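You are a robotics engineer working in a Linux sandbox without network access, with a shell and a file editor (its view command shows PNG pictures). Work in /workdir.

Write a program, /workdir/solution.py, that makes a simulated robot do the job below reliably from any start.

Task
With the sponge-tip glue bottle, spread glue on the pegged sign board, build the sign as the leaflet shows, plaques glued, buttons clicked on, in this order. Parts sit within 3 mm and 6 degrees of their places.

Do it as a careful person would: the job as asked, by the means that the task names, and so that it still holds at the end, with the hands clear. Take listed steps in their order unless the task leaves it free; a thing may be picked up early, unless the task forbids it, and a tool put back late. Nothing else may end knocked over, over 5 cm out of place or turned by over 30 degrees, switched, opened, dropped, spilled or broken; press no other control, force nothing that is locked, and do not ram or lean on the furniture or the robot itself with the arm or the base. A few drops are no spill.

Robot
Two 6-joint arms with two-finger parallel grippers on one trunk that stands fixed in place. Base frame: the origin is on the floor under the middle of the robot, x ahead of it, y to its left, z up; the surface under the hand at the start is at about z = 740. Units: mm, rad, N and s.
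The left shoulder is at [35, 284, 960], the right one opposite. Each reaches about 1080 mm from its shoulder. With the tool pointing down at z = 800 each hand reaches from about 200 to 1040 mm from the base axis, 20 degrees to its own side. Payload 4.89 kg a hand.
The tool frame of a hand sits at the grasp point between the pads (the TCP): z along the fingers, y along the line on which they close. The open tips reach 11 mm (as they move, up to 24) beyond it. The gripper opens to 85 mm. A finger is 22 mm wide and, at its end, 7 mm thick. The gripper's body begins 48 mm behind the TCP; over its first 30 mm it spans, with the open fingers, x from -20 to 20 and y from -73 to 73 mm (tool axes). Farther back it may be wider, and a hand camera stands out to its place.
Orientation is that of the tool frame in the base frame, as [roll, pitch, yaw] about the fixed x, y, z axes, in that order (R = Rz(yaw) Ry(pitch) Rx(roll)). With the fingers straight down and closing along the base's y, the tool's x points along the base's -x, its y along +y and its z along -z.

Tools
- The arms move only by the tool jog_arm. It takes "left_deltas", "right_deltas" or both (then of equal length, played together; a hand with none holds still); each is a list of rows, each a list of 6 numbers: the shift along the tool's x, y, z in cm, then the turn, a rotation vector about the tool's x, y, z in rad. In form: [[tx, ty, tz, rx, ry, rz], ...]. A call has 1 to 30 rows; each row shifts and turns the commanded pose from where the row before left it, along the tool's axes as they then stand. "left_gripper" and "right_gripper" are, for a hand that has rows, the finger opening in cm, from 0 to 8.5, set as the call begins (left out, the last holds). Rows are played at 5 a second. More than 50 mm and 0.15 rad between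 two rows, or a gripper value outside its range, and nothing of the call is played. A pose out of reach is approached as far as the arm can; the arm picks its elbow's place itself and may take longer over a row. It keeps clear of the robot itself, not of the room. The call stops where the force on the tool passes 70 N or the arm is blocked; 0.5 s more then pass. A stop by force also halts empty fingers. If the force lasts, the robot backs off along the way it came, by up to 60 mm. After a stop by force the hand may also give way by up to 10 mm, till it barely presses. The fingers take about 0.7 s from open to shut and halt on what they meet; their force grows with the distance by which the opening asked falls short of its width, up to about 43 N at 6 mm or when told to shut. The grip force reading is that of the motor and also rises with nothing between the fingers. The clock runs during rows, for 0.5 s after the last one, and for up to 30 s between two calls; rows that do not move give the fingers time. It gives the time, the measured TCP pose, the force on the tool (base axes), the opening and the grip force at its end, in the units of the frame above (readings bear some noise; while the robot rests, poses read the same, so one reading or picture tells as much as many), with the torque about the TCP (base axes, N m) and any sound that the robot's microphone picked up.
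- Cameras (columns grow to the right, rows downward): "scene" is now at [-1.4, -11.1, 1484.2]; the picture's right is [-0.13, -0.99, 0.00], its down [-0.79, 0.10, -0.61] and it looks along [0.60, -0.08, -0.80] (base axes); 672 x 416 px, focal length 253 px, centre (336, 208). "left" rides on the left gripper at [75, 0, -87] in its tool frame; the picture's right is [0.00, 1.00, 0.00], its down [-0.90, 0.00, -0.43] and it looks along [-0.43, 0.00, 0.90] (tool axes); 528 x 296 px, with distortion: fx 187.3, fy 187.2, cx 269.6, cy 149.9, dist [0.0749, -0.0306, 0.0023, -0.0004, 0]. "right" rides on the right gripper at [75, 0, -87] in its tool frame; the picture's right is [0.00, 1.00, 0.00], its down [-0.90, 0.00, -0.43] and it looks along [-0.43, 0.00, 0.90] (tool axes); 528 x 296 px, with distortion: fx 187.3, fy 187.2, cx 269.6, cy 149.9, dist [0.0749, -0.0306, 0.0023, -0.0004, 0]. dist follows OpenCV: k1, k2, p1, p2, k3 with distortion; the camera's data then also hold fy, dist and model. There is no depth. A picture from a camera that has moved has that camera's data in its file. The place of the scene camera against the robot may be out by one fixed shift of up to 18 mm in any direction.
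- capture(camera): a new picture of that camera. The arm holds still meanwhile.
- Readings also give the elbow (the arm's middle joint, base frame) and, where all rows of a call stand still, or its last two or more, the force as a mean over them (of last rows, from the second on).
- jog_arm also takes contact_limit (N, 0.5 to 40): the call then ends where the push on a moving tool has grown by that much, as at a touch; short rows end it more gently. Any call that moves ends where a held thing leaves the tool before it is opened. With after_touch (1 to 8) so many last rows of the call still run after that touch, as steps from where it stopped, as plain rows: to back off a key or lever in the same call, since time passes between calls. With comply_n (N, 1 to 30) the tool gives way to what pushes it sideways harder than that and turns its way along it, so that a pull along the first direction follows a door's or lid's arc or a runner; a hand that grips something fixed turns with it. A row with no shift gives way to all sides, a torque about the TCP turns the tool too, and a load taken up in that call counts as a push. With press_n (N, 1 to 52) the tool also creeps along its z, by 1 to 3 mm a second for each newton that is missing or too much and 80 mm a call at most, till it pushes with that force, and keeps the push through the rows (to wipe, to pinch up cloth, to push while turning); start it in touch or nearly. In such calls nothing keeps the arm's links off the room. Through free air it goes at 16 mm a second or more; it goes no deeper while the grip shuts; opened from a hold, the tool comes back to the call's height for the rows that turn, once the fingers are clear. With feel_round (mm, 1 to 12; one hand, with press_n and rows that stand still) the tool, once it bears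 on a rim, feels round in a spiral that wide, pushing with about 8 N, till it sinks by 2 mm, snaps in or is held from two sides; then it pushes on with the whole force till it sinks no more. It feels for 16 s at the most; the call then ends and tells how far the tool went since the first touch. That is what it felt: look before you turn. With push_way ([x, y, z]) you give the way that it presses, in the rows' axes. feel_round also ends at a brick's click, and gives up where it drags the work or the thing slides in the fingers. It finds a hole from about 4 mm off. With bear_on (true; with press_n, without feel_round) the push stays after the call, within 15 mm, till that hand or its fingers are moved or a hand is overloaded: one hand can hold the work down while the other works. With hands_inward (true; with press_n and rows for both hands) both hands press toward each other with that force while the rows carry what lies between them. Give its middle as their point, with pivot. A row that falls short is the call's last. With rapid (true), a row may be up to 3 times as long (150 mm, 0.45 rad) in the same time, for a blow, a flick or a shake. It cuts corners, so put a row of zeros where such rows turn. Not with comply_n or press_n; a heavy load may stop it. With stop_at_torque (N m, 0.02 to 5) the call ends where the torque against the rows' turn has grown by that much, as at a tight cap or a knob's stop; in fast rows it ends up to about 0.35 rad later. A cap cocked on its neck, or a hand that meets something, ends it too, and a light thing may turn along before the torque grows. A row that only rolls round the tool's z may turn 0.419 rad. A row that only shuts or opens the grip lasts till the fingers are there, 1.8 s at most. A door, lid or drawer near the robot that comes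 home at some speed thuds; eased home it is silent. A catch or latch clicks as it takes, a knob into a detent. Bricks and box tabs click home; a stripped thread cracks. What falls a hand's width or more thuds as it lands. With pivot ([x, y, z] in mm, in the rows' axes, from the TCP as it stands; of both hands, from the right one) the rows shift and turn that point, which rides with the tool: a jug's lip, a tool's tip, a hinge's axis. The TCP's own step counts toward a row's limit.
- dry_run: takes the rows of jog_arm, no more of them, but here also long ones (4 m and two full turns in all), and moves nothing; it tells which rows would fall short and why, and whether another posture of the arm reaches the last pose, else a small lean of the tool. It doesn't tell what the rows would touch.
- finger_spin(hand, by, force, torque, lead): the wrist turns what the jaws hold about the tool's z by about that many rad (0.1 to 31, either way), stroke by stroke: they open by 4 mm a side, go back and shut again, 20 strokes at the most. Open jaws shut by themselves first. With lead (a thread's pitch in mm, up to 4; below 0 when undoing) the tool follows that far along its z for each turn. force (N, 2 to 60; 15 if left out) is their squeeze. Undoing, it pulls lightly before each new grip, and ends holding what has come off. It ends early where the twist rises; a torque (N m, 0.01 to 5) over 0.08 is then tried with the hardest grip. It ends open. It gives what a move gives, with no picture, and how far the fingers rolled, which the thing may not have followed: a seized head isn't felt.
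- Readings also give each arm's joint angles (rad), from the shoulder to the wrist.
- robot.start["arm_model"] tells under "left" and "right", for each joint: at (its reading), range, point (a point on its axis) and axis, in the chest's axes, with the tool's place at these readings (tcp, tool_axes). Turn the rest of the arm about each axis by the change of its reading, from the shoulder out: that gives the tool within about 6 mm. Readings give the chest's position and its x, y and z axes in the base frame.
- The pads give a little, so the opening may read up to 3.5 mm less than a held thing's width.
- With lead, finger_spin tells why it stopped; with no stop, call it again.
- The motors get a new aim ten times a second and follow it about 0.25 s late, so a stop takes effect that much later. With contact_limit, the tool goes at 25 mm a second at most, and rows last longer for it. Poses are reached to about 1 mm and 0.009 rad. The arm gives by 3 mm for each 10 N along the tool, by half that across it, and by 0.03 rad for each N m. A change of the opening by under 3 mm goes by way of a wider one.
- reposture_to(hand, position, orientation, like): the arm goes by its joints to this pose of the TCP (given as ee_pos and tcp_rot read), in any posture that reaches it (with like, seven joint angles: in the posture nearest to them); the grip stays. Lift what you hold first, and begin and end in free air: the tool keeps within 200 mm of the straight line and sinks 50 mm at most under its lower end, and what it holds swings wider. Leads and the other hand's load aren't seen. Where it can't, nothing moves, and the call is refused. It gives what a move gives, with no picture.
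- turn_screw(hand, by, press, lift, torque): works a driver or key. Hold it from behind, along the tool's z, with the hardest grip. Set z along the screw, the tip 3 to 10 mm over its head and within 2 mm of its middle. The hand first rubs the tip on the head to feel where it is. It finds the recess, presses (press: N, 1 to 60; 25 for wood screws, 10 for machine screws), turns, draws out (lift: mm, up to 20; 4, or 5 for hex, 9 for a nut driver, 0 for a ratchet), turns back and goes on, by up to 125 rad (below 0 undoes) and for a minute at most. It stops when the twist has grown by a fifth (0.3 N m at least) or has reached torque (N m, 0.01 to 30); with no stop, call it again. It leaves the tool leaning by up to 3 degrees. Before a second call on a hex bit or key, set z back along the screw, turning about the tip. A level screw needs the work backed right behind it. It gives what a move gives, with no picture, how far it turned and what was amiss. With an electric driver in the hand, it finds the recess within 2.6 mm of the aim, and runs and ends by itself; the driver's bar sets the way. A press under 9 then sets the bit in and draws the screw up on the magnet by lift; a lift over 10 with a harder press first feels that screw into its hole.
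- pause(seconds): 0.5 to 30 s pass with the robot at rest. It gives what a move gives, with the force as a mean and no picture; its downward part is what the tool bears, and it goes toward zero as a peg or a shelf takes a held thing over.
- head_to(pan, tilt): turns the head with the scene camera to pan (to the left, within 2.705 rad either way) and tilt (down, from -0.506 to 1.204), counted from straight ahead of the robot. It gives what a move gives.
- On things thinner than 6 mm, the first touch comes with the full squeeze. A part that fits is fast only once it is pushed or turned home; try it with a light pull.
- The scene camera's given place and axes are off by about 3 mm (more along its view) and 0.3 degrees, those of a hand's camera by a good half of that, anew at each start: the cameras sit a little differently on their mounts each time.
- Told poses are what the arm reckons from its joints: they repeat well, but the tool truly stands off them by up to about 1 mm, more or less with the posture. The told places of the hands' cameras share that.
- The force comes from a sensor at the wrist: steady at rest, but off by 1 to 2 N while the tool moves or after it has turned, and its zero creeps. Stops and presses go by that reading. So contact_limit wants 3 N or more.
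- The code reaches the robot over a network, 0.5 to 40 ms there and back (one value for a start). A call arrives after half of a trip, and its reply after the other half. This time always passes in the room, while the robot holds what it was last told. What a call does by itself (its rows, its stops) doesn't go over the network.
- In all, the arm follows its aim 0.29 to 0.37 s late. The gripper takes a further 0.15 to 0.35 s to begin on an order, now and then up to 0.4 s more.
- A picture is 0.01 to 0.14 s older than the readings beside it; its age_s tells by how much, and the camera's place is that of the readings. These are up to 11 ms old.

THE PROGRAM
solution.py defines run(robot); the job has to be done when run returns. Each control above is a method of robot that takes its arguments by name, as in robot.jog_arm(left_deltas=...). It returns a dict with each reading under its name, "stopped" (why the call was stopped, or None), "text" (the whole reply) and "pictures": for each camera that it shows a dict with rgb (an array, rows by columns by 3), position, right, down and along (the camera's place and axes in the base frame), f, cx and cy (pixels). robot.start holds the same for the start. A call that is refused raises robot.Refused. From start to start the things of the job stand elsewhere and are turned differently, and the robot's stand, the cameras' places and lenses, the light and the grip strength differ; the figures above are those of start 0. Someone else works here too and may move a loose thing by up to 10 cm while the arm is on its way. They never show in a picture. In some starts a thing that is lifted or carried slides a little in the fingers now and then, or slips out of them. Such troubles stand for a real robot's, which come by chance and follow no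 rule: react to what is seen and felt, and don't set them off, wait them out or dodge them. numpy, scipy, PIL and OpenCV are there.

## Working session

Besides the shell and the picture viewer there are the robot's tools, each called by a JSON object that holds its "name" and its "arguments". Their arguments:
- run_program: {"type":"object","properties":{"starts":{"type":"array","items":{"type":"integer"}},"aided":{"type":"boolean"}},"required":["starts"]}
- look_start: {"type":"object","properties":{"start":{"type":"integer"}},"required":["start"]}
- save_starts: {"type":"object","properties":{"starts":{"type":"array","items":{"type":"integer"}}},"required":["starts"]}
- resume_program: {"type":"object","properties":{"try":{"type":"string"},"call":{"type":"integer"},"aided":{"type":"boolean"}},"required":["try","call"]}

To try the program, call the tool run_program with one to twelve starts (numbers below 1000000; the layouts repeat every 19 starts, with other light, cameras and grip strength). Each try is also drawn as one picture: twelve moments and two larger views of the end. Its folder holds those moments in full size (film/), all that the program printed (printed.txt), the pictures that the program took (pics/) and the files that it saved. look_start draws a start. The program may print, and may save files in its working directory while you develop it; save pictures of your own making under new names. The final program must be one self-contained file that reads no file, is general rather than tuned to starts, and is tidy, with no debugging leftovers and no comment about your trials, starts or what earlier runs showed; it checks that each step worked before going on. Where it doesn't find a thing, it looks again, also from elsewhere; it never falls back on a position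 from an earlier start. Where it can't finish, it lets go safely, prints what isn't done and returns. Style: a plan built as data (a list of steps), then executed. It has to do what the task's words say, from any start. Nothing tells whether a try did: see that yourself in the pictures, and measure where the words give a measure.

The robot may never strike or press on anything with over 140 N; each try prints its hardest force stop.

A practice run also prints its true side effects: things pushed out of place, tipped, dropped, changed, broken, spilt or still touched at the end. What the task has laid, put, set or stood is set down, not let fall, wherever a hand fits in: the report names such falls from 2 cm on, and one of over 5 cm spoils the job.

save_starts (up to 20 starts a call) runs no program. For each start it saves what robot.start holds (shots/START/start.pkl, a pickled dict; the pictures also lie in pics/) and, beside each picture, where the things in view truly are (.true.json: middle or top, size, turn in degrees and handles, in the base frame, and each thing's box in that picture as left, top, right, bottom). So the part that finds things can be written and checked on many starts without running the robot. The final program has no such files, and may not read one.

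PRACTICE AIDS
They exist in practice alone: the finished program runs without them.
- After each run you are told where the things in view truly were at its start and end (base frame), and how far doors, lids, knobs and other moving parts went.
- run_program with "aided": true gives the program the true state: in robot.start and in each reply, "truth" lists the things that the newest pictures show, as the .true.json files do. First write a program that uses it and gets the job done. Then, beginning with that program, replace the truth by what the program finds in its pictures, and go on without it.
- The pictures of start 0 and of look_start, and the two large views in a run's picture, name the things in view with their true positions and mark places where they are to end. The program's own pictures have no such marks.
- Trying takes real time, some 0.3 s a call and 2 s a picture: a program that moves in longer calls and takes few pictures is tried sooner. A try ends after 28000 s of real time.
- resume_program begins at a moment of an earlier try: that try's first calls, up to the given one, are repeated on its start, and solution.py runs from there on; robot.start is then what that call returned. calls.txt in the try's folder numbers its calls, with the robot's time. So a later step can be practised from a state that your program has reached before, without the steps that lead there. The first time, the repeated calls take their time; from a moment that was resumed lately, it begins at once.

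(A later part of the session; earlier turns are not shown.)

```bash
cd /workdir && cat src/90_job.py | cut -c1-200
```

```text
# ---------------------------------------------------------------------------------------------
# The job
# ---------------------------------------------------------------------------------------------

STROKE_ASIDE, STROKE_END = 21.0, 47.0   # the glue runs on both sides of a row of pegs
STROKE_LEANS = 0.04, 0.07, -0.05        # of the bottle, for a first pass and for further ones
STALE_AFTER = 215.0                     # seconds, after which no plaque is fetched for that glue
PITCHES = 0.25, -0.25, 0.5, -0.5, 0.78, -0.78   # leans of the hand, for parts in tight spots
HOVER = 14.0                            # from a part to the pegs' tips, for the last look


class Job(Handling):

    def __init__(self, robot):
        super().__init__(robot)
        self.glued_at = dict.fromkeys(ROWS, -np.inf)    # for each row that has no plaque yet
        self.bottle_home = None     # where the bottle stood, if it did
        self.tampings = 0   # how often the part in work has been pushed down its pegs

    def get_bearings(self):
        self.leaflet = None
        self.find_board_and_leaflet()
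        self.look_round(calibrating=True)

    def follow_board(self, view):
        """The board is loose, so each close view of it is used to keep track of it."""
        found = self.fit_sign([view], self.board)
        if found.score < 0.4:
            raise Setback("the board has moved")
        self.move_board(found.pose)

    def clear_board(self, wanted):
        """Takes off the board what has come to lie on it, but for the kind that is wanted next."""
        for thing in [thing for thing in self.loose if self.is_over_board(thing)]:
            if thing.kind is BOTTLE and wanted is not BOTTLE:
                self.put_bottle_back()
            elif thing.kind is not wanted and thing.kind.grips:
                self.put_aside(self.take([thing], self.part_holds(thing, shift(z=60))))

    # Glue

    def bottle_holds(self, arm, bottle):
        for pitch in (0, 0.45, -0.45, 0.8, -0.8, 1.25, -1.25, 1.57, -1.57, 2.0, -2.0):
            hold = shift(z=11) @ turn(y=pitch) @ FINGERS_DOWN @ shift(z=-14)
            yield hold, 33, self.gluing_hold(arm, hold)[0] - 3 * abs(pitch)

    def gluing_hold(self, arm, hold):
        """Turns a hold so that the bottle can only swing along a stroke, not toward the pegs."""
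        hold = turn(z=np.arctan2(hold[0, 1], hold[1, 1])) @ hold
        ends = [self.bottle_at(x, y) for x in (STROKE_END, -STROKE_END) for y in (115, -115)]
        points = self.around(self.board, *[thing for thing in self.loose if thing.kind is BOTTLE])
        return max(((min(self.merit(arm, end @ option, 33, points) for end in ends), option)
                    for option in (hold, turn(z=PI) @ hold)), key=lambda option: option[0])

    def bottle_at(self, x, y, lean=0.0):
        """The bottle's pose with its sponge at a place on the board."""
        return self.board @ shift(x, y) @ turn(y=lean) @ shift(z=BOTTLE.half[2])

    def glue_age(self, row):
        return max(arm.time for arm in self.arms) - self.glued_at[row]

    def spread_glue(self):
        """Spreads glue wherever a plaque is still to go and the glue isn't fresh."""
        self.clear_board(BOTTLE)
        arm = self.take(self.all_of(BOTTLE), self.bottle_holds)
        if tilt_of(arm.taken_from) < 0.2:
            self.bottle_home = arm.taken_from
        for row in [row for row in self.glued_at if self.glue_age(row) > 90]:
            for y in (row + STROKE_ASIDE, row - STROKE_ASIDE):
                if not any(self.stroke(arm, y, lean) > 0.8 for lean in STROKE_LEANS):
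                    raise Setback("the sponge leaves too little glue")
            self.glued_at[row] = arm.time

    def put_bottle_back(self):
        for _ in range(5):
            arm = next((arm for arm in self.arms if arm.held), None)
            if arm:
                self.stand_bottle(arm)
            bottle = self.all_of(BOTTLE)[0]
            if tilt_of(bottle.pose) > 0.35 or self.is_over_board(bottle):
                self.take([bottle], self.bottle_holds)
            elif arm and not self.refit(bottle, self.inspect(arm, bottle, shift(z=-35) @ arm.pose)):
                self.find_again(arm, bottle)
            else:
                return
        raise Setback("the bottle doesn't stay standing")

    def stroke(self, arm, y, lean):
        """Draws the sponge along the board, away from the camera; returns the share with glue."""
        hold = self.gluing_hold(arm, inv(arm.held.pose))[1]
        way = np.sign(hold[0, 0])
        start = self.bottle_at(way * STROKE_END, y, -way * lean)
        self.travel(arm, shift(z=32) @ start @ hold)
        self.follow_board(self.look_at_load(arm))
        seen = inv(arm.held.pose)
        hold = turn(z=np.arctan2(*seen[:2, 1]) - np.arctan2(*hold[:2, 1])) @ seen
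        arm.settle(shift(z=22) @ start @ hold, [place_of(arm.held.pose)], 0.7)
        if not arm.touch_down(34, 3, step=3.5):
            raise Setback("the sponge didn't meet the board")
        arm.held.pose = inv(arm.pose) @ at_height(arm.pose @ arm.held.pose, start[2, 3])
        end = shift(*(-2 * way * STROKE_END * self.board[:3, 0])) @ arm.pose
        arm.press(6, [arm.pose] + arm.line(arm.pose, end, 5))
        arm.rise(32)
        view = arm.look()
        view.cover(apply(arm.pose, arm.held.cloud()))
        return self.glue_share(view, y)

    def glue_share(self, view, y):
        """How much of a stroke's line looks yellower than the bare board beside it."""
        lines = [[(x, y + aside, 0.5) for x in range(-40, 41, 4)] for aside in (-9, 9, -1.5, 1.5)]
        pixels = view.project(apply(self.board, lines))
        colours = sample(view.image, pixels) + 0.04
        yellowness = np.log(colours[..., :2].mean(2) / colours[..., 2])
        in_view = sample(view.clear, pixels).min(0) > 0.99
        wet = yellowness[2:].max(0) > np.median(yellowness[:2]) + 0.03
        return (wet & in_view).sum() / max(in_view.sum(), 8)

    def stand_bottle(self, arm):
        """Puts the bottle back where it stood, or into its stand if it was found tipped over."""
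        stands = self.stands()
        home = arm.taken_from if self.bottle_home is None else self.bottle_home
        place = self.free_places(BOTTLE, [np.eye(4)], home, room_wanted=8)[0]
        if stands and (tilt_of(home) > 0.2 or gap(place, home) > 46 or gap(stands[0], home) < 15):
            place = shift(z=BOTTLE.half[2] - CUP.half[2]) @ stands[0]
        place = place_of(place)
        self.travel(arm, shift(z=42) @ self.tool_for(arm, shift(*place)))
        self.look_at_load(arm)
        tool = shift(*place) @ turn(z=yaw_of(arm.pose @ arm.held.pose)) @ inv(arm.held.pose)
        arm.settle(shift(z=37) @ tool, [place_of(arm.held.pose)], 0.7)
        if not arm.touch_down(47, 4, step=3) or arm.pose[2, 3] > tool[2, 3] + 10:
            raise Setback("the bottle didn't come to stand")
        self.let_go(arm, 25)

    # Parts

    def part_holds(self, part, place):
        """The ways to hold a part and its like, by how well they let it be put in a place."""
        kind, pose = part.kind, self.board @ place
        points = self.around(pose, part)
        options = {arm: [] for arm in self.arms}
        styles = [(depth, 0) for depth in kind.depths]
        styles += [(kind.depths[0], pitch) for pitch in PITCHES]
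        for arm, (rank, (x, y, angle, width)), (depth, pitch), flip in itertools.product(
                self.arms, enumerate(kind.grips), styles, (0, PI) if kind.folds == 2 else (0,)):
            hold = shift(x, y, kind.half[2] - depth) @ turn(z=angle + flip) @ pinch(width, pitch)
            merit = (self.best_turn(arm, kind, pose, hold, width, points)[0]
                     if abs(pitch) < 0.6 else -np.inf)
            unseen_end = kind is LONG_RAIL and hold[1, 0] * y <= 0
            options[arm].append((hold, width, merit - 0.4 * rank - 0.8 * unseen_end - 6 * abs(pitch)
                                 - 0.8 * (depth != kind.depths[0])))

        def holds(arm, thing):
            if not is_right_side_up(thing.pose):
                return self.tipping_holds(thing)
            from_above = self.tipping_holds(thing) if tilt_of(thing.pose) > 0.3 else ()
            return options[arm] + [(hold, width, -np.inf) for hold, width, _ in from_above]
        return holds

    def fetch(self, kind, place):
        """Picks up a part right side up, turning one over first if need be; returns the arm."""
        for _ in range(6):
            parts = list(filter(self.is_over_board, self.all_of(kind))) or self.all_of(kind)
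            arm = self.take(parts, self.part_holds(parts[0], place))
            if is_right_side_up(arm.taken_from):
                return arm
            (self.roll_over if kind in RAILS else self.tip_over)(arm)
        raise Setback(f"the {kind.name} doesn't come to stand")

    @staticmethod
    def tipping_holds(part):
        """Holds from above, off the part's middle, best with the camera where its top leans."""
        heading = np.arctan2(part.pose[1, 2], part.pose[0, 2])
        lie = turn(z=-heading) @ moved_to(part.pose, np.zeros(3))
        cloud, aside = apply(lie, part.kind.cloud), 26 if part.kind in RAILS else 5
        for angle, merit in ((PI, -tilt_of(lie)), (PI / 2, -5), (-PI / 2, -5), (0, -np.inf)):
            width = np.ptp(apply(turn(z=-angle), cloud)[:, 1])
            foot = inv(lie) @ turn(z=angle) @ shift(z=cloud[:, 2].min())
            if width < 70:
                yield from ((foot @ shift(-aside, 0, lift) @ pinch(width), width, merit - lift / 3)
                            for lift in (2.5, 5))
                yield from ((foot @ shift(z=2.5) @ pinch(width, pitch), width, -np.inf)
                            for pitch in PITCHES)

    def roll_over(self, giver):
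        """Passes a rail that lay on its side to the other hand, which sets it down upright."""
        taker, rail = self.other(giver), giver.held
        options = []
        for x, yaws in itertools.product((450, 520, 590), itertools.product((0, PI), repeat=2)):
            give, take = (shift(x) @ turn(-arm.side * PI / 4) @ turn(z=yaw) @ FINGERS_DOWN
                          for arm, yaw in zip((giver, taker), yaws))
            middle = place_of(give @ rail.pose)
            take = moved_to(take, middle + (middle[0] - x, 0, 0)) @ shift(z=2 - tip_reach(16))
            lift = shift(z=max(self.raised(arm, tool, 40)[2, 3] - tool[2, 3]
                               for arm, tool in ((giver, give), (taker, take))))
            give, take = lift @ give, lift @ take
            options.append((min(giver.ease(give), taker.ease(take)), give, take))
        _, give, take = max(options, key=lambda option: option[0])
        self.travel(giver, give)
        take = giver.pose @ inv(give) @ take
        self.move(taker, take @ shift(z=-45), 36)
        taker.go(take, 5, contact_limit=6)
        taker.grip(0)
        if abs(taker.opening - 16) < 2:
            pose = inv(taker.pose) @ giver.pose @ rail.pose
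            taker.held, giver.held = Thing(rail.kind, pose @ turn(PI * (pose[2, 2] > 0))), None
            taker.taken_from = shift(self.middle[0], self.middle[1] + 250 * taker.side)
        empty = giver if taker.held else taker
        empty.grip(36)
        empty.go(empty.pose @ shift(z=-50))
        if not taker.held:
            raise Setback(f"the other hand missed the {rail.kind.name}")
        self.put_aside(taker)

    def tip_over(self, arm):
        """Sets the load down turned so far toward upright that it tips on to its next side."""
        lean = turn(y=min(tilt_of(arm.taken_from), 1.08)) @ FINGERS_DOWN
        lowest = apply(lean, arm.held.cloud())[:, 2].min()
        lean = shift(*-place_of(lean @ arm.held.pose)[:2], -lowest) @ lean
        kind, near = arm.held.kind, shift(*self.middle + (0, 270 * arm.side))
        options = []
        for place in self.free_places(kind, [np.eye(4)], near)[:60:3]:
            spot = place_of(place) - kind.half * UP
            points = self.around(shift(*spot))
            tools = [shift(*spot) @ turn(z=yaw) @ lean for yaw in np.arange(12) * PI / 6]
            heights = self.safe_heights(arm, tools, arm.opening, -20)
            options += [(self.merit(arm, tool, arm.opening, points), tool)
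                        for tool, height in zip(tools, heights) if height < tool[2, 3]]
        merit, tool = max(options, key=lambda option: option[0], default=(-np.inf, None))
        if merit == -np.inf:
            raise Setback(f"there is no room to turn the {arm.held.kind.name} over")
        part = self.set_down(arm, tool)
        self.find_again(arm, part)

    def seat_for(self, kind, place, pose):
        """A place on the board, turned as a part at that pose is."""
        return min((place @ spin for spin in kind.turns()),
                   key=lambda seat: norm(offset(self.board @ seat, pose)[3:]))

    def threaded(self, kind, place):
        """The loose part, if any, that already is on the pegs of a place."""
        for part in self.all_of(kind):
            error = offset(self.board @ self.seat_for(kind, place, part.pose), part.pose)
            if norm(error[:2]) < 2.5 and norm(error[3:]) < (0.15 if kind.folds else 0.4):
                return part
        return None

    def glue_on(self, kind, place, force):
        """Mounts a plaque, with new glue if the old has begun to dry."""
        row = place[1, 3]
        if self.glue_age(row) > STALE_AFTER and not self.threaded(kind, place):
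            self.spread_glue()
            self.put_bottle_back()
        self.mount(kind, place, force)
        del self.glued_at[row]

    def mount(self, kind, place, force):
        """Puts a part on its pegs, unless it is on them, presses it home and checks how it sits."""
        self.clear_board(kind)
        part, home = self.threaded(kind, place), False
        if part is None or self.tampings >= 2:
            self.tampings = 0
            arm = self.fetch(kind, place)
            home = self.press_home(arm, kind, self.thread(arm, place), force)
            if kind is PLAQUE and not any(self.sticks(arm, force) for _ in range(2)):
                self.glued_at[place[1, 3]] = -np.inf
                arm.rise(25)
                raise Setback("the glue doesn't hold the plaque")
            part = self.let_go(arm, 6)
        if not home:
            arm = self.tamp(part, place, 1.5 * force)
        self.check_seat(arm, part, place)

    def sticks(self, arm, force):
        """Tells by a light pull whether the board comes with the plaque; then presses it again."""
        start = arm.pose[2, 3]
        for _ in range(9):
            pull = -arm.go(shift(z=2) @ arm.pose)[f"{arm.hand}_ft_force"][2]
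            if pull > 3.5 or arm.pose[2, 3] > start + 4:
                break
        stuck = pull > 2.8
        if not stuck:
            view = arm.look()
            lifted, at_rest = (confirm(view, BOARD, shift(z=by) @ self.board).score
                               for by in (arm.pose[2, 3] - start, 0))
            stuck = lifted > at_rest
        arm.press(force, [arm.pose] * 12)
        return stuck

    def thread(self, arm, place):
        """Lowers the load over its pegs. Returns the tool's height for when it is home."""
        kind = arm.held.kind
        seat = inv(self.board) @ self.tool_for(arm, self.board @ place) @ arm.held.pose
        tips = apply(inv(seat), [(x, y, height) for x, y, _, height in PEGS])
        tips = tips[(np.abs(tips[:, :2]) < kind.half[:2]).all(1)]
        depth = tips[:, 2].max() + kind.half[2]

        def tool_at(height):
            return shift(z=height) @ self.board @ seat @ inv(arm.held.pose)

        def is_on():
            return arm.pose[2, 3] < tool_at(depth - 3)[2, 3] and gap(arm.pose, tool_at(0)) < 3

        def feel(radius, sink=0.0):
            """A wiggle about the nearest hole, which sweeps the farthest one across its peg."""
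            nearest = apply(arm.pose, min(mouths, key=norm))
            return wiggle(arm.pose, nearest, radius, 0.02 * (len(mouths) > 1), sink)

        for _ in range(3):
            self.travel(arm, tool_at(depth + HOVER))
            self.follow_board(self.look_at_load(arm))
            mouths = apply(arm.held.pose, tips - depth * UP)
            arm.settle(tool_at(depth + 2.5), np.clip(mouths, -80, 80))
            arm.clicked = False
            arm.touch_down(7.5, 5, step=1.3)
            for radius in (0.9, 1.6):
                if not is_on():
                    arm.press(4, feel(radius))
            if is_on():
                if kind is LONG_RAIL:   # it gives in the fingers, so a perched end isn't felt
                    arm.follow(feel(0.5, sink=3))
                arm.touch_down(max(arm.pose[2, 3] - tool_at(-1)[2, 3], 1), 6)
                if arm.pose[2, 3] > tool_at(3.5)[2, 3]:
                    arm.press(7, feel(1.0))
                return tool_at(0)[2, 3]
        raise Setback(f"the {kind.name} doesn't go on its pegs")

    @staticmethod
    def press_home(arm, kind, height, force):
        """Tells whether the part went all the way down, or clicked if it is a button."""
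        arm.press(force, [arm.pose] * (18 if kind is PLAQUE else 6))
        return arm.clicked if kind is BUTTON else abs(arm.pose[2, 3] - height) < 2

    def tamp(self, part, place, force):
        """Pushes a part down its pegs with the fingertips, and returns the arm that did."""
        def on_top(arm, thing):
            for x, y, angle, width in part.kind.grips:
                top = shift(x, y, part.kind.half[2] + tip_reach(width - 16))
                for flip in (0, PI):
                    hold = top @ turn(z=angle + flip) @ FINGERS_DOWN
                    yield hold, width - 16, -np.hypot(x, y) / 20
        part.pose = self.board @ self.seat_for(part.kind, place, part.pose)
        grasp = self.best_grasp([part], self.arms, on_top)
        if grasp is None:
            raise Setback(f"no hand can press the {part.kind.name}")
        arm, tool = grasp.arm, grasp.tool
        self.travel(arm, shift(z=38) @ tool, grasp.width)
        arm.settle(shift(z=30) @ tool, [(0, 0, 20)], 0.7)
        self.tampings += 1
        if not arm.touch_down(36, 5, step=3):
            raise Setback(f"the {part.kind.name} isn't on its pegs")
        for radius in (0, 1.5, 2.5):
            if radius:
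                arm.press(7, wiggle(arm.pose, place_of(arm.pose), radius))
            if (self.press_home(arm, part.kind, tool[2, 3], force)
                    or abs(arm.pose[2, 3] - tool[2, 3]) < 1.5):
                arm.rise(35)
                return arm
        raise Setback(f"the {part.kind.name} doesn't go home")

    def check_seat(self, arm, part, place):
        view, seat = arm.look(), self.seat_for(part.kind, place, part.pose)
        self.follow_board(view)
        if not shows(view, part.kind, self.board @ seat):
            raise Setback(f"the {part.kind.name} doesn't sit right")
        self.loose.remove(part)
        self.mounted.append(Thing(part.kind, seat))
        self.sign += part.kind.shape.placed(seat)
        self.tampings = 0

    # Setbacks

    def free_hands(self):
        """Sets down what is held, and lifts the hands clear."""
        self.failed_grasps += [self.last_grasp] if self.last_grasp else []
        for arm in self.arms:
            if arm.held:
                arm.read(arm.robot.pause(seconds=1.0))
            if arm.held and arm.opening > EMPTY:
                with suppress(Setback):
                    (self.stand_bottle if arm.held.kind is BOTTLE else self.put_aside)(arm)
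            if arm.held:
                self.lower_load(arm)
            if arm.pose[2, 3] < TABLE_Z + 130:
                arm.rise(TABLE_Z + 140 - arm.pose[2, 3])

    def lower_load(self, arm):
        """Sets down, right where it is, a load that found no better place and hasn't been lost."""
        if arm.opening > EMPTY:
            arm.touch_down(arm.pose[2, 3] - TABLE_Z, 4)
        self.let_go(arm, 8)

    def withdraw(self):
        for arm in self.arms:
            self.park(arm)


@dataclass
class Step:
    text: str
    action: object
    arguments: tuple = ()


def make_plan():
    """The job in the leaflet's order."""
    def parts(kinds, places, force, action=Job.mount):
        return [Step(f"put on {kind.name} {i + 1} of {len(places)}", action,
                     (kind, shift(*place), force))
                for i, (kind, place) in enumerate(zip(itertools.cycle(kinds), places))]
    return [
        Step("find the board and the parts", Job.get_bearings),
        Step("spread the glue", Job.spread_glue),
        Step("put the bottle back", Job.put_bottle_back),
        *parts([PLAQUE], [(0, y, 4) for y in ROWS], 15, Job.glue_on),
        *parts([SNOWFLAKE], [(0, y, 5) for y in (47, -47)], 8),
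        *parts([RED_H, GREEN_H], [(-27, y, 14) for y in ROWS], 9),
        *parts([RED_O, GREEN_O], [(27, y, 14) for y in ROWS], 9),
        *parts([SHORT_RAIL], [(0, y, 10) for y in (147, -147)], 12),
        *parts([LONG_RAIL], [(x, 0, 10) for x in (-72, 72)], 12),
        *parts([BUTTON], [(x, y, 27) for x in (-72, 72) for y in (143, -143)], 20),
        Step("take the hands away", Job.withdraw),
    ]


def execute(job, step, attempts=6):
    """Does a step, with a new look round after each setback. Returns the last one, if it fails."""
    trouble = None
    for attempt in range(attempts):
        try:
            if attempt and step.action is not Job.get_bearings:
                job.free_hands()
                job.look_round()
            return step.action(job, *step.arguments)
        except (Setback, job.robot.Refused) as setback:
            trouble = setback
    return trouble


def run(robot):
    job, plan = Job(robot), make_plan()
    for done, step in enumerate(plan):
        trouble = execute(job, step)
        if trouble:
            for action in (Job.free_hands, Job.withdraw):
                execute(job, Step("leave things safe", action), attempts=1)
            print(f"Stopped: {trouble}. Not done: {'; '.join(step.text for step in plan[done:])}.")
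            return
    print("The sign is built.")
```

```bash
cd /workdir && cat src/70_table.py | cut -c1-200
```

```text
# ---------------------------------------------------------------------------------------------
# What is on the table, and moving about above it
# ---------------------------------------------------------------------------------------------

GROUNDS = TABLE_Z + 4, TABLE_Z + 20, TABLE_Z + 34      # table or mat, board, top of the sign
# Where the cameras go for a survey, from the board's middle and toward the arm's own side.
OVER_BOARD = {1: [(130, 0), (-20, 40)], -1: [(50, 40), (-110, 0)]}
BESIDE_BOARD = [(-120, 180), (-120, 320), (-40, 320), (40, 430), (70, 280), (150, 260), (200, 350)]


def camera_over(x, y, z, yaw=0.0):
    """The tool pose that has the hand camera at a place, looking nearly straight down."""
    return shift(x, y, z) @ turn(z=yaw) @ turn(y=0.35) @ FINGERS_DOWN @ shift(*-CAMERA_IN_TOOL)


class Workplace:
    """Knows where things are, and moves one arm at a time clear of them."""

    def __init__(self, robot):
        self.robot = robot
        self.left, self.right = self.arms = Arm(robot, "left"), Arm(robot, "right")
        self.board = None               # the board's pose
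        self.sign = BOARD.shape         # the board with what is on it
        self.mounted = []               # Things, posed on the board
        self.loose, self.leaflet = [], None
        self.middle = None              # of the area that the kit lies in
        self.mats = np.zeros((0, 3))
        self.surveys = 0

    def other(self, arm):
        return self.left if arm is self.right else self.right

    def on_board(self):
        return [Thing(part.kind, self.board @ part.pose) for part in self.mounted]

    def things(self, without=None):
        things = [self.leaflet, Thing(BOARD, self.board)] + self.on_board() + self.loose
        return [thing for thing in things if thing is not without]

    def obstacles(self, without=None):
        if self.leaflet is None:
            return np.zeros((0, 3))
        return np.vstack([thing.cloud() for thing in self.things(without)])

    def is_over_board(self, thing):
        from_middle = np.abs(apply(inv(self.board), thing.cloud()))[:, :2]
        return (from_middle < BOARD.half[:2] - 2).all(1).any()

    def tall_things(self, without=None):
        return [(thing.kind.shape, thing.pose) for thing in self.loose
                if thing.kind in (BOTTLE, CUP) and thing is not without]

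    def stands(self):
        return [thing.pose for thing in self.loose if thing.kind is CUP]

    # Moving

    def safe_heights(self, arm, poses, opening, margin, floor=15):
        """For each pose, the least height of the tool at which it clears everything."""
        heights = cv2.dilate(relief(self.obstacles(), TABLE_Z + floor),
                             cv2.getStructuringElement(cv2.MORPH_ELLIPSE, (9, 9)))
        body = np.vstack([gripper_cloud(opening), gripper_cloud(arm.opening)]
                         + ([arm.held.cloud()] if arm.held else []))
        joint = CORNERS * (32, 32, 50)
        clouds = [np.vstack([apply(pose, body), *(arm.links(pose)[0][:, None] + joint)])
                  for pose in poses]
        return np.array([pose[2, 3] + (heights[cells(cloud)] - cloud[:, 2]).max() + margin
                         for pose, cloud in zip(poses, clouds)])

    def raised(self, arm, pose, opening=WIDE_OPEN):
        return at_height(pose, max(pose[2, 3], *self.safe_heights(arm, [pose], opening, 13)))

    def route(self, arm, goal, opening):
        """A way up, across and down to the goal, if any. A load goes low, round tall things."""
        step, turn_step = (45, 0.25) if arm.held else (66, 0.33)
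        margin = 12 + (min(arm.held.kind.half.max() / 5, 12) if arm.held else 0)
        line = [arm.pose] + arm.line(arm.pose, goal, step / 3, turn_step / 3)
        aside = np.cross(unit(place_of(goal) - place_of(arm.pose)), UP)
        shares = np.linspace(0, 1, len(line))
        slope = 0.7 * np.maximum(np.abs(shares - shares[:, None]) * len(line) * step / 3 - step, 0)
        floor = 15 if arm.held or gap(arm.pose, goal) < 30 else 100
        least_ease = min(arm.ease(arm.pose, opening), 0) - 5
        routes = []
        for detour in (0, 60, -60, 130, -130, 200, -200):
            poses = [shift(*(detour * np.sin(PI * share) * aside)) @ pose
                     for share, pose in zip(shares, line)]
            if detour and (abs(detour) > gap(arm.pose, goal)
                           or not self.covers(poses[len(line) // 2])):
                continue
            heights = (self.safe_heights(arm, poses, opening, margin, floor) - slope).max(1)
            poses = [at_height(pose, max(pose[2, 3], z)) for pose, z in zip(poses, heights)]
            if min(arm.ease(pose, opening) for pose in poses) >= least_ease:
                over_stand = any(gap(pose, stand) < 55 for pose in poses for stand in self.stands())
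                risk = heights.max() + 18 * over_stand if arm.held else 0
                routes.append((risk + 0.1 * abs(detour), poses))
        if not routes:
            return None
        poses = min(routes, key=lambda route: route[0])[1]
        across = poses[:1]
        for pose in poses[1:]:
            change = offset(across[-1], pose)
            if (max(norm(change[:3]) / step, norm(change[3:]) / turn_step) > 0.75
                    or pose is poses[-1]):
                across.append(pose)
        up = arm.line(arm.pose, poses[0]) + poses[:1] if poses[0][2, 3] > arm.pose[2, 3] + 2 else []
        down = poses[-1:] + arm.line(poses[-1], goal) if poses[-1][2, 3] > goal[2, 3] + 2 else []
        return up + across[1:] + down + [goal]

    def covers(self, pose):
        """Whether a pose is over the area that the kit lies in."""
        return self.middle is None or (np.abs(pose[:2, 3] - self.middle) < (175, 520)).all()

    def move(self, arm, goal, opening=None):
        poses = self.route(arm, goal, arm.opening if opening is None else opening)
        if poses is None:
            raise Setback("no way there for the arm")
        arm.follow(poses, opening=opening, rapid=True)

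    def park(self, arm):
        if norm(place_of(arm.pose) - place_of(arm.parking)) > 25:
            self.move(arm, arm.parking)

    def travel(self, arm, goal, opening=None):
        """Takes a tool to a pose, once the other arm is out of the way."""
        self.park(self.other(arm))
        self.move(arm, goal, opening)

    def reaches(self, arm, poses, opening=WIDE_OPEN):
        """Whether an arm can travel to the poses. Close to its limits, the robot is asked."""
        if min(arm.ease(pose, opening) for pose in poses) > 60:
            return True
        self.park(self.other(arm))
        way = self.route(arm, poses[0], opening)
        return way is not None and arm.would_reach(way[::len(way) // 25 + 1] + poses)

    def look_from(self, arm, poses):
        """Takes a view at each pose, or at the nearest one that the arm reaches with ease."""
        views = []
        for pose in (self.raised(arm, pose) for pose in poses):
            inward = unit(((520, 180 * arm.side, 0) - place_of(pose)) * (1, 1, 0))
            nearby = (self.raised(arm, shift(*(by * inward)) @ pose) for by in range(0, 151, 25))
            pose = next((pose for pose in nearby
                         if arm.ease(pose) > 10 and self.reaches(arm, [pose])), None)
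            if pose is not None:
                self.travel(arm, pose, WIDE_OPEN)
                views.append(arm.look())
        return views

    # Looking

    def seek(self, kind, places, low, high):
        """Looks from above all that may stand on the table, until the thing is found."""
        views = []
        for x, y, yaw in places:
            arm = self.left if y > 70 else self.right
            views += self.look_from(arm, [camera_over(x, y, TABLE_Z + 400, -arm.side * yaw)])
            if len(views) > 1:
                found = discover(Chart(views, low, high), kind, 1, [], [TABLE_Z])
                if found and found[0].score > 0.47:
                    return found[0]
        raise Setback(f"the {kind.name} isn't in sight")

    def find_board_and_leaflet(self):
        """The sign's top is the end of the board that points away from the robot."""
        places = [(450, -80, 0), (650, 0, 0), (800, 100, 1.5), (500, 150, 1.5), (500, -200, 1.5)]
        pose = self.seek(BOARD, places, (200, -350), (950, 350)).pose
        x, y = self.middle = pose[:2, 3]
        self.left.wall = y + HALF_TABLE
        self.board = (shift(x, y, TABLE_Z + BOARD_HEIGHT)
                      @ turn(z=wrap(yaw_of(pose) + PI / 2, PI) - PI / 2))
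        places = [(x + 220, y - 170, 1.4), (x + 220, 60, 1.4), (x + 150, y, 0), (x + 200, 150, 1.4)]
        self.leaflet = self.seek(LEAFLET, places, (x + 150, y - 400), (x + 420, y + 400))

    def calibrate(self, arm):
        """Calibrates an arm and its camera on the board, so both arms agree. Returns the views."""
        views = self.look_from(arm, [
            self.board @ shift(y=y, z=125) @ turn(z=yaw) @ turn(y=pitch) @ FINGERS_DOWN
            for y, yaw, pitch in ((90, 0, 0.4), (-110, 0, -0.2), (-20, PI / 2, 0.2),
                                  (-110, PI, 0.4), (90, PI, -0.2))])
        rough = identify(views, BOARD, self.board, lean=0.002)
        arm.mount, pose = calibrate(views, BOARD.shape, rough.pose)
        if len(views) < 4 or identify(views, BOARD, pose, lean=0.002).score < 0.5:
            raise Setback("the board isn't where it was seen")
        error = np.clip(offset(pose, self.board)[:3], -6, 6)
        arm.correct(error)
        self.move_board(shift(*error) @ pose)
        for view in views:
            view.told = shift(*error) @ view.told
        return views

    def side_views(self, arm, offsets):
        """Views of one side of the kit's area; each survey takes them from other places."""
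        dx, dy, yaw = ((0, 0, 0), (45, 70, 0.5), (-35, -60, -0.5))[self.surveys % 3]
        return self.look_from(arm, [
            camera_over(*(self.middle + (x + dx, arm.side * (y + dy))), TABLE_Z + 260,
                        -arm.side * yaw) for x, y in offsets])

    def look_round(self, calibrating=False):
        """Surveys the table, and again from elsewhere while something is unaccounted for."""
        for attempt in range(2):
            self.survey(calibrating and not attempt)
            if len(self.loose + self.mounted) == sum(kind.count for kind in LOOSE_KINDS):
                break

    def survey(self, calibrating):
        views = []
        for arm in sorted(self.arms, key=lambda arm: arm.pose[2, 3]):
            views += (self.calibrate(arm) if calibrating
                      else self.side_views(arm, OVER_BOARD[arm.side]))
            views += self.side_views(arm, BESIDE_BOARD)
        self.surveys += 1
        chart = Chart(views, self.middle - (260, 600), self.middle + (340, 600))
        self.take_stock(chart, board_known=calibrating)

    def take_stock(self, chart, board_known):
        """Finds all the things anew."""
        if not board_known:
            self.find_sign(chart)
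        self.find_mats(chart)
        earlier, self.loose = self.loose, []
        for kind in LOOSE_KINDS:
            wanted = kind.count - sum(part.kind is kind for part in self.mounted)
            guesses = [thing.pose for thing in earlier if thing.kind is kind]
            if wanted:
                self.loose += discover(chart, kind, wanted, self.things(), GROUNDS, guesses)

    def find_mats(self, chart):
        self.mats = np.zeros((0, 3))
        for kind, side in zip(MATS, (1, -1)):
            seeds = chart.seeds(kind, TABLE_Z + MAT_THICKNESS, 12)
            for pose in [pose for pose in seeds if side * (pose[1, 3] - self.middle[1]) > 0][:1]:
                spread = 8, 8, 0.01, 1e-4, 1e-4, 0.05
                pose = fit(chart.views, kind.shape, pose, spread, (6, 4, 2), "mat").pose
                self.mats = np.vstack([self.mats, apply(pose, kind.cloud)])

    def fit_sign(self, views, pose, reaches=(4, 3, 2, 1.5, 1.2)):
        found = fit(views, self.sign, pose, (3, 3, 0.3, 0.001, 0.001, 0.02), reaches[:-2],
                    behind=self.tall_things())
        return fit(views, self.sign, pose, (3, 3, 0.3, 0.001, 0.001, 0.02), reaches[-2:],
                   behind=self.tall_things(), start=found.pose)

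    def find_sign(self, chart):
        """Finds the board again, by its pegs or by the parts on it."""
        def best_of(poses):
            return max((self.fit_sign(showing(chart.views, BOARD, pose), pose) for pose in poses),
                       key=lambda found: found.belief)
        guesses = [self.board, *chart.seeds(BOARD, TABLE_Z, 3)]
        for kind in {part.kind for part in self.mounted} - {SNOWFLAKE, BUTTON}:
            guesses += [seed @ inv(part.pose)
                        for seed in chart.seeds(kind, TABLE_Z + 16, kind.count)
                        for part in self.mounted if part.kind is kind
                        for seed in (seed, seed @ turn(z=PI))]
        guesses += [pose @ turn(z=PI) for pose in guesses[1:4]]
        found = best_of(at_height(pose, self.board[2, 3]) for pose in guesses
                        if abs(wrap(yaw_of(pose) - yaw_of(self.board))) < PI / 2)
        if found.score < 0.35:
            raise Setback("the board isn't in sight")
        self.move_board(found.pose)

    def move_board(self, pose):
        self.board = shift(*pose[:2, 3], self.board[2, 3]) @ turn(z=yaw_of(pose))
```

```bash
cd /workdir && cat build.sh dev/mkresume.py dev/hooks.py dev/hooks2.py dev/lib.py dev/ed.py | cut -c1-200; ls runs/027_start200 runs/027_start200/film
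```

```text
#!/bin/bash
# build.sh [extra dev files]
cd /workdir; cat src/[0-9]*.py "$@" > solution.py; python3 -m pyflakes solution.py 2>/dev/null; python3 -c "import solution" 2>&1 | cut -c1-200
"""mkresume.py RUN 'step text' : writes dev/resume.py, prints the call to resume at"""
import sys,glob,pickle,base64,re,numpy as np
d=glob.glob(f'/workdir/runs/{sys.argv[1]}*')[0]; text=sys.argv[2]
L=pickle.load(open(d+'/log.pkl','rb')); T=open(d+'/trace.txt').read().split('\n')
i=[n for n,l in enumerate(T) if l.startswith('STEP') and text in l][0]
t=float([l for l in T[:i] if l.startswith('   .')][-1].split()[1])
calls=[l.split() for l in open(d+'/calls.txt')]
call=max(int(c[0]) for c in calls if c[0].isdigit() and float(c[1])<=t+.01 and c[3]!='capture')
S={'mounts':{}}
for k,e in L:
    if k=='view':
        if not np.allclose(e['mount'],np.eye(4)): S['mounts'][e['hand']]=e['mount']
    elif k in('survey','seat','step'):
        S.update(e)
        if k=='step' and text in e['text']: break
        if '009' in d and k=='seat' and len(e['mounted'])==sum(l.startswith(' seat') for l in T[:i]): break
S['bias']={l.split()[1]:np.array(l[l.index('[')+1:l.index(']')].split(),float) for l in T if l.startswith(' bias')}
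n=int(re.search(r'start(\d+)',d).group(1))
S['arm_model']=dict(L).get('model',{}).get('arm_model') or pickle.load(open(f'/workdir/shots/{n%19}/start.pkl','rb'))['arm_model']; S['text']=T[i][5:]
open('/workdir/dev/resume.py','w').write(f'''
import base64,pickle
_B={base64.b64encode(pickle.dumps(S))!r}
STATE=pickle.loads(base64.b64decode(_B))
_init=Job.__init__
def _init2(j,robot):
    robot.start['arm_model']=STATE['arm_model']; _init(j,robot); K={{k.name:k for k in LOOSE_KINDS}}
    j.board,j.middle,j.mats=STATE['board'],STATE['middle'],STATE['mats']; j.leaflet=Thing(LEAFLET,STATE['leaflet']); j.surveys=1
    j.loose=[Thing(K[n],p) for n,p in STATE['loose']]; j.mounted=[Thing(K[n],p) for n,p in STATE['mounted']]
    for p in j.mounted: j.sign+=p.kind.shape.placed(p.pose)
    for a in j.arms: a.mount=STATE['mounts'][a.hand]; a.correct(STATE['bias'].get(a.hand,np.zeros(3)))
    j.left.wall=j.middle[1]+600; j.glued_at=STATE.get('glued_at',j.glued_at); j.bottle_home=STATE.get('bottle_home')
Job.__init__=_init2
_plan=make_plan
def make_plan():
    p=_plan(); return p[[s.text for s in p].index(STATE['text']):]
''')
print(d.split('/')[-1],'call',call,S['text'],len(S['mounted']),len(S['loose']))


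# ---- development hooks ----
import pickle, time, traceback
LOG = []
_look = Arm.look
def _look2(self):
    reply = self.robot.capture(camera=self.hand)
    reply["pictures"][self.hand] = dict(reply["pictures"][self.hand], position=self.bias + reply["pictures"][self.hand]["position"])
    v = View(reply["pictures"][self.hand], self.mount, self.pose, self.opening)
    v.index = sum(e[0] == 'view' for e in LOG)
    c = dict(reply["pictures"][self.hand]); c['rgb'] = cv2.imencode('.png', np.asarray(c['rgb']))[1]
    LOG.append(('view', dict(c, hand=self.hand, mount=self.mount, tool=self.pose, w=self.opening, t=reply.get('t'), truth=reply.get('truth'))))
    return v
Arm.look = _look2
TRACE = []
def note(*a):
    with np.printoptions(precision=2, suppress=True, linewidth=200):
        TRACE.append(' '.join(f'{x:.2f}' if isinstance(x, (float, np.floating)) else str(x) for x in a))
_read = Arm.read
def _read2(self, reply):
    self.reply = reply
    return _read(self, reply)
Arm.read = _read2
_play = Arm.play
def _play2(self, rows, opening=None, **options):
    want = self.pose
    for r in rows: want = want @ motion(np.array(r) * [10, 10, 10, 1, 1, 1])
    try:
        return _play(self, rows, opening, **options)
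    finally:
        r = self.reply; options.pop('push_way', 0)
        extra = {k: v for k, v in r.items() if not k.startswith(('left_', 'right_', 'chest', 'head', 'stopped in', 'hardest', 'stops so')) and 'joints allow' not in k and k not in ('stopped', 'text', 
        note('   .', r['t'], self.hand[0], len(rows), options, opening, 'at', place_of(self.pose), 'err', offset(want, self.pose) * [1, 1, 1, 1e3, 1e3, 1e3], 'F', r[self.hand + '_ft_force'], 'w', self
Arm.play = _play2
def dump():
    pickle.dump(LOG, open('log.pkl', 'wb')); open('trace.txt', 'w').write('\n'.join(TRACE) + '\n')
K6 = np.array([1, 1, 1, 1e3, 1e3, 1e3])
MAXSET = 4
def wrapm(cls, name, after=None, before=None):
    f = getattr(cls, name)
    def g(self, *a, **k):
        b = before(self, *a) if before else None
        r = f(self, *a, **k)
        if after: after(self, r, b, *a)
        return r
    setattr(cls, name, g)
FITS = []
_fit = fit
def fit(*a, **k):
    r = _fit(*a, **k); FITS.append(r); return r
_identify = identify
def identify(*a, **k):
    n = len(FITS); r = _identify(*a, **k); del FITS[n:]; FITS.append(Fit(r.pose, r.score, r.seen, r.colour)); return r
def state(j): return dict(board=j.board, mounted=[(t.kind.name, t.pose) for t in j.mounted], loose=[(t.kind.name, t.pose) for t in j.loose], leaflet=j.leaflet and j.leaflet.pose, middle=j.middle)
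def _sv(j, r, b, *a):
    LOG.append(('survey', dict(state(j), mats=j.mats, views=(b, nviews()))))
    note('SURVEY', b, nviews(), 'board', place_of(j.board), 'leaf', place_of(j.leaflet.pose), j.leaflet.score, '; '.join(f'{t.kind.name} {t.score:.2f}' + (f' {np.rint(place_of(t.pose))} t{np.degrees(t
def nviews(): return sum(e[0] == 'view' for e in LOG)
wrapm(Workplace, 'survey', _sv, lambda *a: nviews())
def _rf(j, r, b, thing, views):
    LOG.append(('refit', dict(kind=thing.kind.name, before=b[0], after=thing.pose, ok=r, views=[v.index for v in views])))
    f = FITS[b[1]:]
    note(' refit', thing.kind.name, [v.index for v in views], r, np.array([x.score for x in f]), 'col', f[0].colour, 'moved', offset(b[0], thing.pose) * K6, 'z', thing.pose[2, 3], 'tilt', np.degrees(t
wrapm(Handling, 'refit', _rf, lambda j, t, v: (t.pose, len(FITS)))
wrapm(Handling, 'best_grasp', lambda j, g, b, *a: g and note(' choose', g.arm.hand, place_of(g.thing.pose), 'merit', g.merit, 'hold', place_of(g.hold), 'w', g.width, 'tilt', 180 - np.degrees(tilt_of(g
def _ll(j, v, b, arm):
    LOG.append(('load', dict(state(j), kind=arm.held.kind.name, before=b[0], after=arm.held.pose, view=v.index)))
    note(' load', arm.held.kind.name, v.index, np.array([x.score for x in FITS[b[1]:]]), 'change', offset(b[0], arm.held.pose) * K6, 'loose', offset(b[0], inv(arm.pose) @ FITS[-1].pose) * K6)
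wrapm(Handling, 'look_at_load', _ll, lambda j, arm: (arm.held.pose, len(FITS)))
wrapm(Job, 'follow_board', lambda j, r, b, v: note(' board', v.index, FITS[-1].score, FITS[-1].seen, (offset(b, j.board) * K6)[[0, 1, 5]]), lambda j, v: j.board)
def _cs(j, r, b, arm, part, place):
    LOG.append(('seat', dict(state(j), view=nviews() - 1)))
    note(' seat', part.kind.name, np.array([f.score for f in FITS[-2:]]), 'by touch', offset(j.board @ place, part.pose)[:3])
wrapm(Job, 'check_seat', _cs, lambda *a: len(FITS))
class TooMany(Exception): pass
NSET = [0]
def _si(self, text):
    Exception.__init__(self, text); NSET[0] += 1
    note('SETBACK', text, 'view', nviews() - 1, np.array([f.score for f in FITS[-3:]]), [f.name for f in traceback.extract_stack()[-6:-1] if f.name != 'g'])
    if NSET[0] > MAXSET: raise TooMany(text)
Setback.__init__ = _si
_execute = execute
def execute(job, step, *a):
    global JOB
    JOB = job; note('STEP', step.text); LOG.append(('step', dict(state(job), text=step.text, glued_at=dict(job.glued_at), bottle_home=job.bottle_home, mats=job.mats, mounts={a.hand: a.mount for a in j
_run = run
def run(robot):
    try: _run(robot)
    except TooMany as e: print('too many setbacks', e)
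    except Exception: note(traceback.format_exc()); print('crash')
    LOG.append(('end', state(JOB))); print('setbacks', NSET[0]); dump()
wrapm(Job, 'glue_share', lambda j, r, b, v, y: note(' glue', v.index, y, r))

_settle = Arm.settle
def _settle2(self, goal, points, *a):
    n = len(TRACE); _settle(self, goal, points, *a); k = len(TRACE) - n; last = TRACE[-1]; del TRACE[n:]; TRACE.append(last + f' settle x{k}')
Arm.settle = _settle2
SEEN = []
def _truth(self, v, b):
    for t in LOG[-1][1]['truth'] or ():
        c = np.array(t['centre'])
        if not any(n == t['name'] and norm(c - p) < 4 for n, p in SEEN):
            SEEN.append((t['name'], c))
            if JOB.surveys and any(w in t['name'] for w in ('glue','pegged','gingham','drilled','rail','gold','cup','stand')) and not any(norm(c[:2] - x.pose[:2, 3]) < 4 for x in JOB.loose + JOB.on_bo
                note('TRUTH surprise', v.index, t['name'], c, t['yaw'], t['tilt'])
wrapm(Arm, 'look', _truth)

for _n in ('slide_out','put_aside','find_again'): wrapm(Handling,_n,None,lambda j,*a,_n=_n: note(' DO',_n))
for _n in ('tip_over','tamp'): wrapm(Job,_n,None,lambda j,*a,_n=_n: note(' DO',_n))
wrapm(Job,'sticks',lambda j,r,b,*a: note(' sticks',r))
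wrapm(Job,'roll_over',None,lambda j,*a: note(' DO roll_over'))
wrapm(Job,'__init__',lambda j,r,b,robot: LOG.append(('model',dict(arm_model=robot.start['arm_model']))))
wrapm(Arm,'correct',lambda a,r,b,by: note(' bias',a.hand,by))
wrapm(Arm,'would_reach',lambda a,r,b,poses: r or note(' DRY no',a.hand,place_of(poses[-1]),a.ease(poses[-1],14),a.ease(poses[-1])))
import glob,sys,pickle,json,time
sys.path.insert(0,'/workdir/dev')
_src=''.join(open(f).read() for f in sorted(glob.glob('/workdir/src/[0-9]*.py')))
import os
open(f'/tmp/sol{os.getpid()}','w').write(_src); os.system(f'cp /tmp/sol{os.getpid()} /workdir/dev/.s{os.getpid()}; mv /workdir/dev/.s{os.getpid()} /workdir/dev/sol.py')
from sol import *
import sol
from mont import mont
np.set_printoptions(precision=2,suppress=True,linewidth=170)
def mkview(c,mount=np.eye(4)):
    T=shift(*c['p']); T[:3,:3]=c['R']; return View(c,mount,T,c['w'])
def truth(s): return json.load(open(f'/workdir/shots/{s%19}/pics/000_scene.true.json'))['things']
def draw(view,items,scale=3,crop=None,cue=None,mask=True):
    im=np.clip(view.image[:,:,::-1]*185,0,255) if cue is None else np.dstack([np.clip(view.cue(cue),0,1)*255]*3)
    im=np.ascontiguousarray(im.astype(np.uint8))
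    if mask: im[view.clear<.5,0]=np.maximum(im[view.clear<.5,0],90)
    im=cv2.resize(im,None,fx=scale,fy=scale,interpolation=cv2.INTER_CUBIC); allp=[]
    for shape,pose in items:
        e,b=shape.seen_from(apply(inv(pose),place_of(view.camera)))
        px=(view.project(apply(pose,e['at']))+.5)*scale-.5; allp.append(px)
        for p,bb in zip(np.rint(px).astype(int),b):
            if 0<=p[0]<im.shape[1] and 0<=p[1]<im.shape[0]: im[p[1]:p[1]+1+(scale>4),p[0]:p[0]+1+(scale>4)]=(255,255,0) if bb else (255,0,255)
    if crop:
        c=np.vstack(allp[:1]).mean(0); im=cv2.getRectSubPix(im,crop,tuple(map(float,np.clip(np.rint(c),0,[im.shape[1]-1,im.shape[0]-1]))))
    return im
from u import load
def fileview(f,w=85,mount=np.eye(4)):
    c=load(f); v=View(c); C=shift(*CAMERA_IN_TOOL); C[:3,:3]=np.array([[0,1,0],[-.903,0,-.4297],[-.4297,0,.903]]).T
    return View(c,mount,v.told@inv(C),w)
from scipy.optimize import least_squares
def fitdims(make,q0,obs,names,sp=(5,5,5,.05,.05,.05),iters=4,reach=(3,2,1.5,1.5),qs=3.):
    """obs: list of (views,pose); shape params fitted with frozen sample counts"""
    q=np.array(q0,float); counts=[]; orig=sol.spaced; state={'i':None}
    def sp_(a,b,s):
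        a,b=np.asarray(a,float),np.asarray(b,float)
        if state['i'] is None: n=max(1,round(norm(b-a)/s)); counts.append(n)
        else: n=counts[state['i']]; state['i']+=1
        return a+np.outer((np.arange(n)+.5)/n,b-a),norm(b-a)/n
    sol.spaced=sp_; make(q)
    def mk(q): state['i']=0; return make(q)
    poses=[p for _,p in obs]; n=len(q)
    for it in range(iters):
        sh=mk(q); J=np.array([(mk(q+.01*e).edges['at']-sh.edges['at'])/.01 for e in np.eye(n)])
        from scipy.spatial import cKDTree
        tree=cKDTree(np.c_[sh.edges['at'],sh.edges['along']]); S=[]
        for k,(vs,_) in enumerate(obs):
            for v in vs:
                s=Sighting(v,sh,poses[k],None)
                if len(s.edges)>3: s.match(inv(v.camera)@poses[k],reach[min(it,len(reach)-1)]); S.append((s,k,tree.query(np.c_[s.edges['at'],s.edges['along']])[1],s.edges['at'].copy(),inv(v.camera)))
        def res(z):
            o=[];P=[nudged(p,z[n+6*k:n+6*k+6]*[1,1,1,.01,.01,.01]) for k,p in enumerate(poses)]
            for s,k,i,b,C in S:
                s.edges['at']=b+np.tensordot(z[:n],J[:,i],1); o.append(s.misses(C@P[k])*np.sqrt(s.weights))
            return np.r_[np.concatenate(o),(q+z[:n]-q0)/qs*.2,np.concatenate([offset(o_[1],p)/sp*.2 for o_,p in zip(obs,P)])]
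        z=least_squares(res,np.zeros(n+6*len(obs)),loss='soft_l1',f_scale=.25,max_nfev=15).x
        r=res(z); q=q+z[:n]; poses=[nudged(p,z[n+6*k:n+6*k+6]*[1,1,1,.01,.01,.01]) for k,p in enumerate(poses)]
    sh=mk(q); sol.spaced=orig
    print(' '.join(f'{a}={b:.2f}' for a,b in zip(names.split(),q)),'med %.2f'%np.median(np.abs(r[r!=0])))
    return q,sh,poses
def loadlog(run):
    d=glob.glob(f'/workdir/runs/{run}')[0]; L=pickle.load(open(d+'/log.pkl','rb')); V=[]; M={}
    for k,c in L:
        if k=='view' and not np.allclose(c['mount'],np.eye(4)): M[c['hand']]=c['mount']
    import os
    T=open(d+'/trace.txt').read().split('\n') if os.path.exists(d+'/trace.txt') else []
    B={l.split()[1]:np.array(l[l.index('[')+1:l.index(']')].split(),float) for l in T if l.startswith(' bias')}
    for k,c in L:
        if k=='view' and np.allclose(c['mount'],np.eye(4)): c['position']=c['position']+B.get(c['hand'],np.zeros(3))
    class Lazy(list):
        def __getitem__(s,i):
            if isinstance(i,slice): return [s[j] for j in range(*i.indices(len(s)))]
            c=list.__getitem__(s,i)
            if isinstance(c,dict):
                v=View(dict(c,rgb=cv2.imdecode(c['rgb'],1)),M.get(c['hand'],np.eye(4)),c['tool'],c['w']); v.c=c; v.index=i; s[i]=c=v
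            return c
    return Lazy([c for k,c in L if k=='view']),[e for e in L if e[0]!='view']
def mkjob(s,e):
    class R: start=pickle.load(open(f'/workdir/shots/{s%19}/start.pkl','rb'))
    j=Job(R); K={k.name:k for k in LOOSE_KINDS}
    j.board,j.middle,j.mats=e['board'],e['middle'],e['mats']; j.leaflet=Thing(LEAFLET,e['leaflet']); j.left.wall=j.middle[1]+600
    j.loose=[Thing(K[n],p) for n,p in e['loose']]; j.mounted=[Thing(K[n],p) for n,p in e['mounted']]; return j
def sub(f,a,b,n=1):
    import glob
    f=glob.glob(f'/workdir/src/{f}*')[0]; s=open(f).read(); assert s.count(a)>=1,('missing',a); assert n!=1 or s.count(a)==1,('many',a); open(f,'w').write(s.replace(a,b))
def cut(f,a,b,new):
    """replace from start of a up to (not including) b"""
    import glob
    f=glob.glob(f'/workdir/src/{f}*')[0]; s=open(f).read(); i=s.index(a); j=s.index(b,i+len(a)) if b else len(s); open(f,'w').write(s[:i]+new+s[j:])
runs/027_start200:
calls.txt
film
film.png
pics
printed.txt
solution.py

runs/027_start200/film:
00_0s.png
01_35s.png
02_59s.png
03_126s.png
04_179s.png
05_255s.png
06_319s.png
07_439s.png
08_602s.png
09_788s.png
10_883s.png
11_998s.png
```

```bash
cd /workdir && cat > dev/ends.py <<'E'
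import sys,glob,cv2,numpy as np
run=sys.argv[1]; tiles=[]
for d in sorted(glob.glob(f'/workdir/runs/{run}_start*')):
    f=sorted(glob.glob(d+'/film/11_*.png'))[0]
    im=cv2.imread(f); print(d,im.shape, cv2.imread(d+'/film.png').shape, sorted(glob.glob(d+'/pics/*.png'))[-1])
E
./py dev/ends.py 027
```

```text
/workdir/runs/027_start200 (400, 640, 3) (1000, 1280, 3) /workdir/runs/027_start200/pics/681_right.png
/workdir/runs/027_start201 (400, 640, 3) (1000, 1280, 3) /workdir/runs/027_start201/pics/749_right.png
/workdir/runs/027_start202 (400, 640, 3) (1000, 1280, 3) /workdir/runs/027_start202/pics/980_right.png
/workdir/runs/027_start203 (400, 640, 3) (1000, 1280, 3) /workdir/runs/027_start203/pics/799_right.png
/workdir/runs/027_start204 (400, 640, 3) (1000, 1280, 3) /workdir/runs/027_start204/pics/671_right.png
/workdir/runs/027_start205 (400, 640, 3) (1000, 1280, 3) /workdir/runs/027_start205/pics/699_right.png
/workdir/runs/027_start206 (400, 640, 3) (1000, 1280, 3) /workdir/runs/027_start206/pics/705_right.png
/workdir/runs/027_start207 (400, 640, 3) (1000, 1280, 3) /workdir/runs/027_start207/pics/991_left.png
/workdir/runs/027_start208 (400, 640, 3) (1000, 1280, 3) /workdir/runs/027_start208/pics/702_right.png
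/workdir/runs/027_start209 (400, 640, 3) (1000, 1280, 3) /workdir/runs/027_start209/pics/752_right.png
/workdir/runs/027_start210 (400, 640, 3) (1000, 1280, 3) /workdir/runs/027_start210/pics/737_right.png
/workdir/runs/027_start211 (400, 640, 3) (1000, 1280, 3) /workdir/runs/027_start211/pics/685_right.png
```

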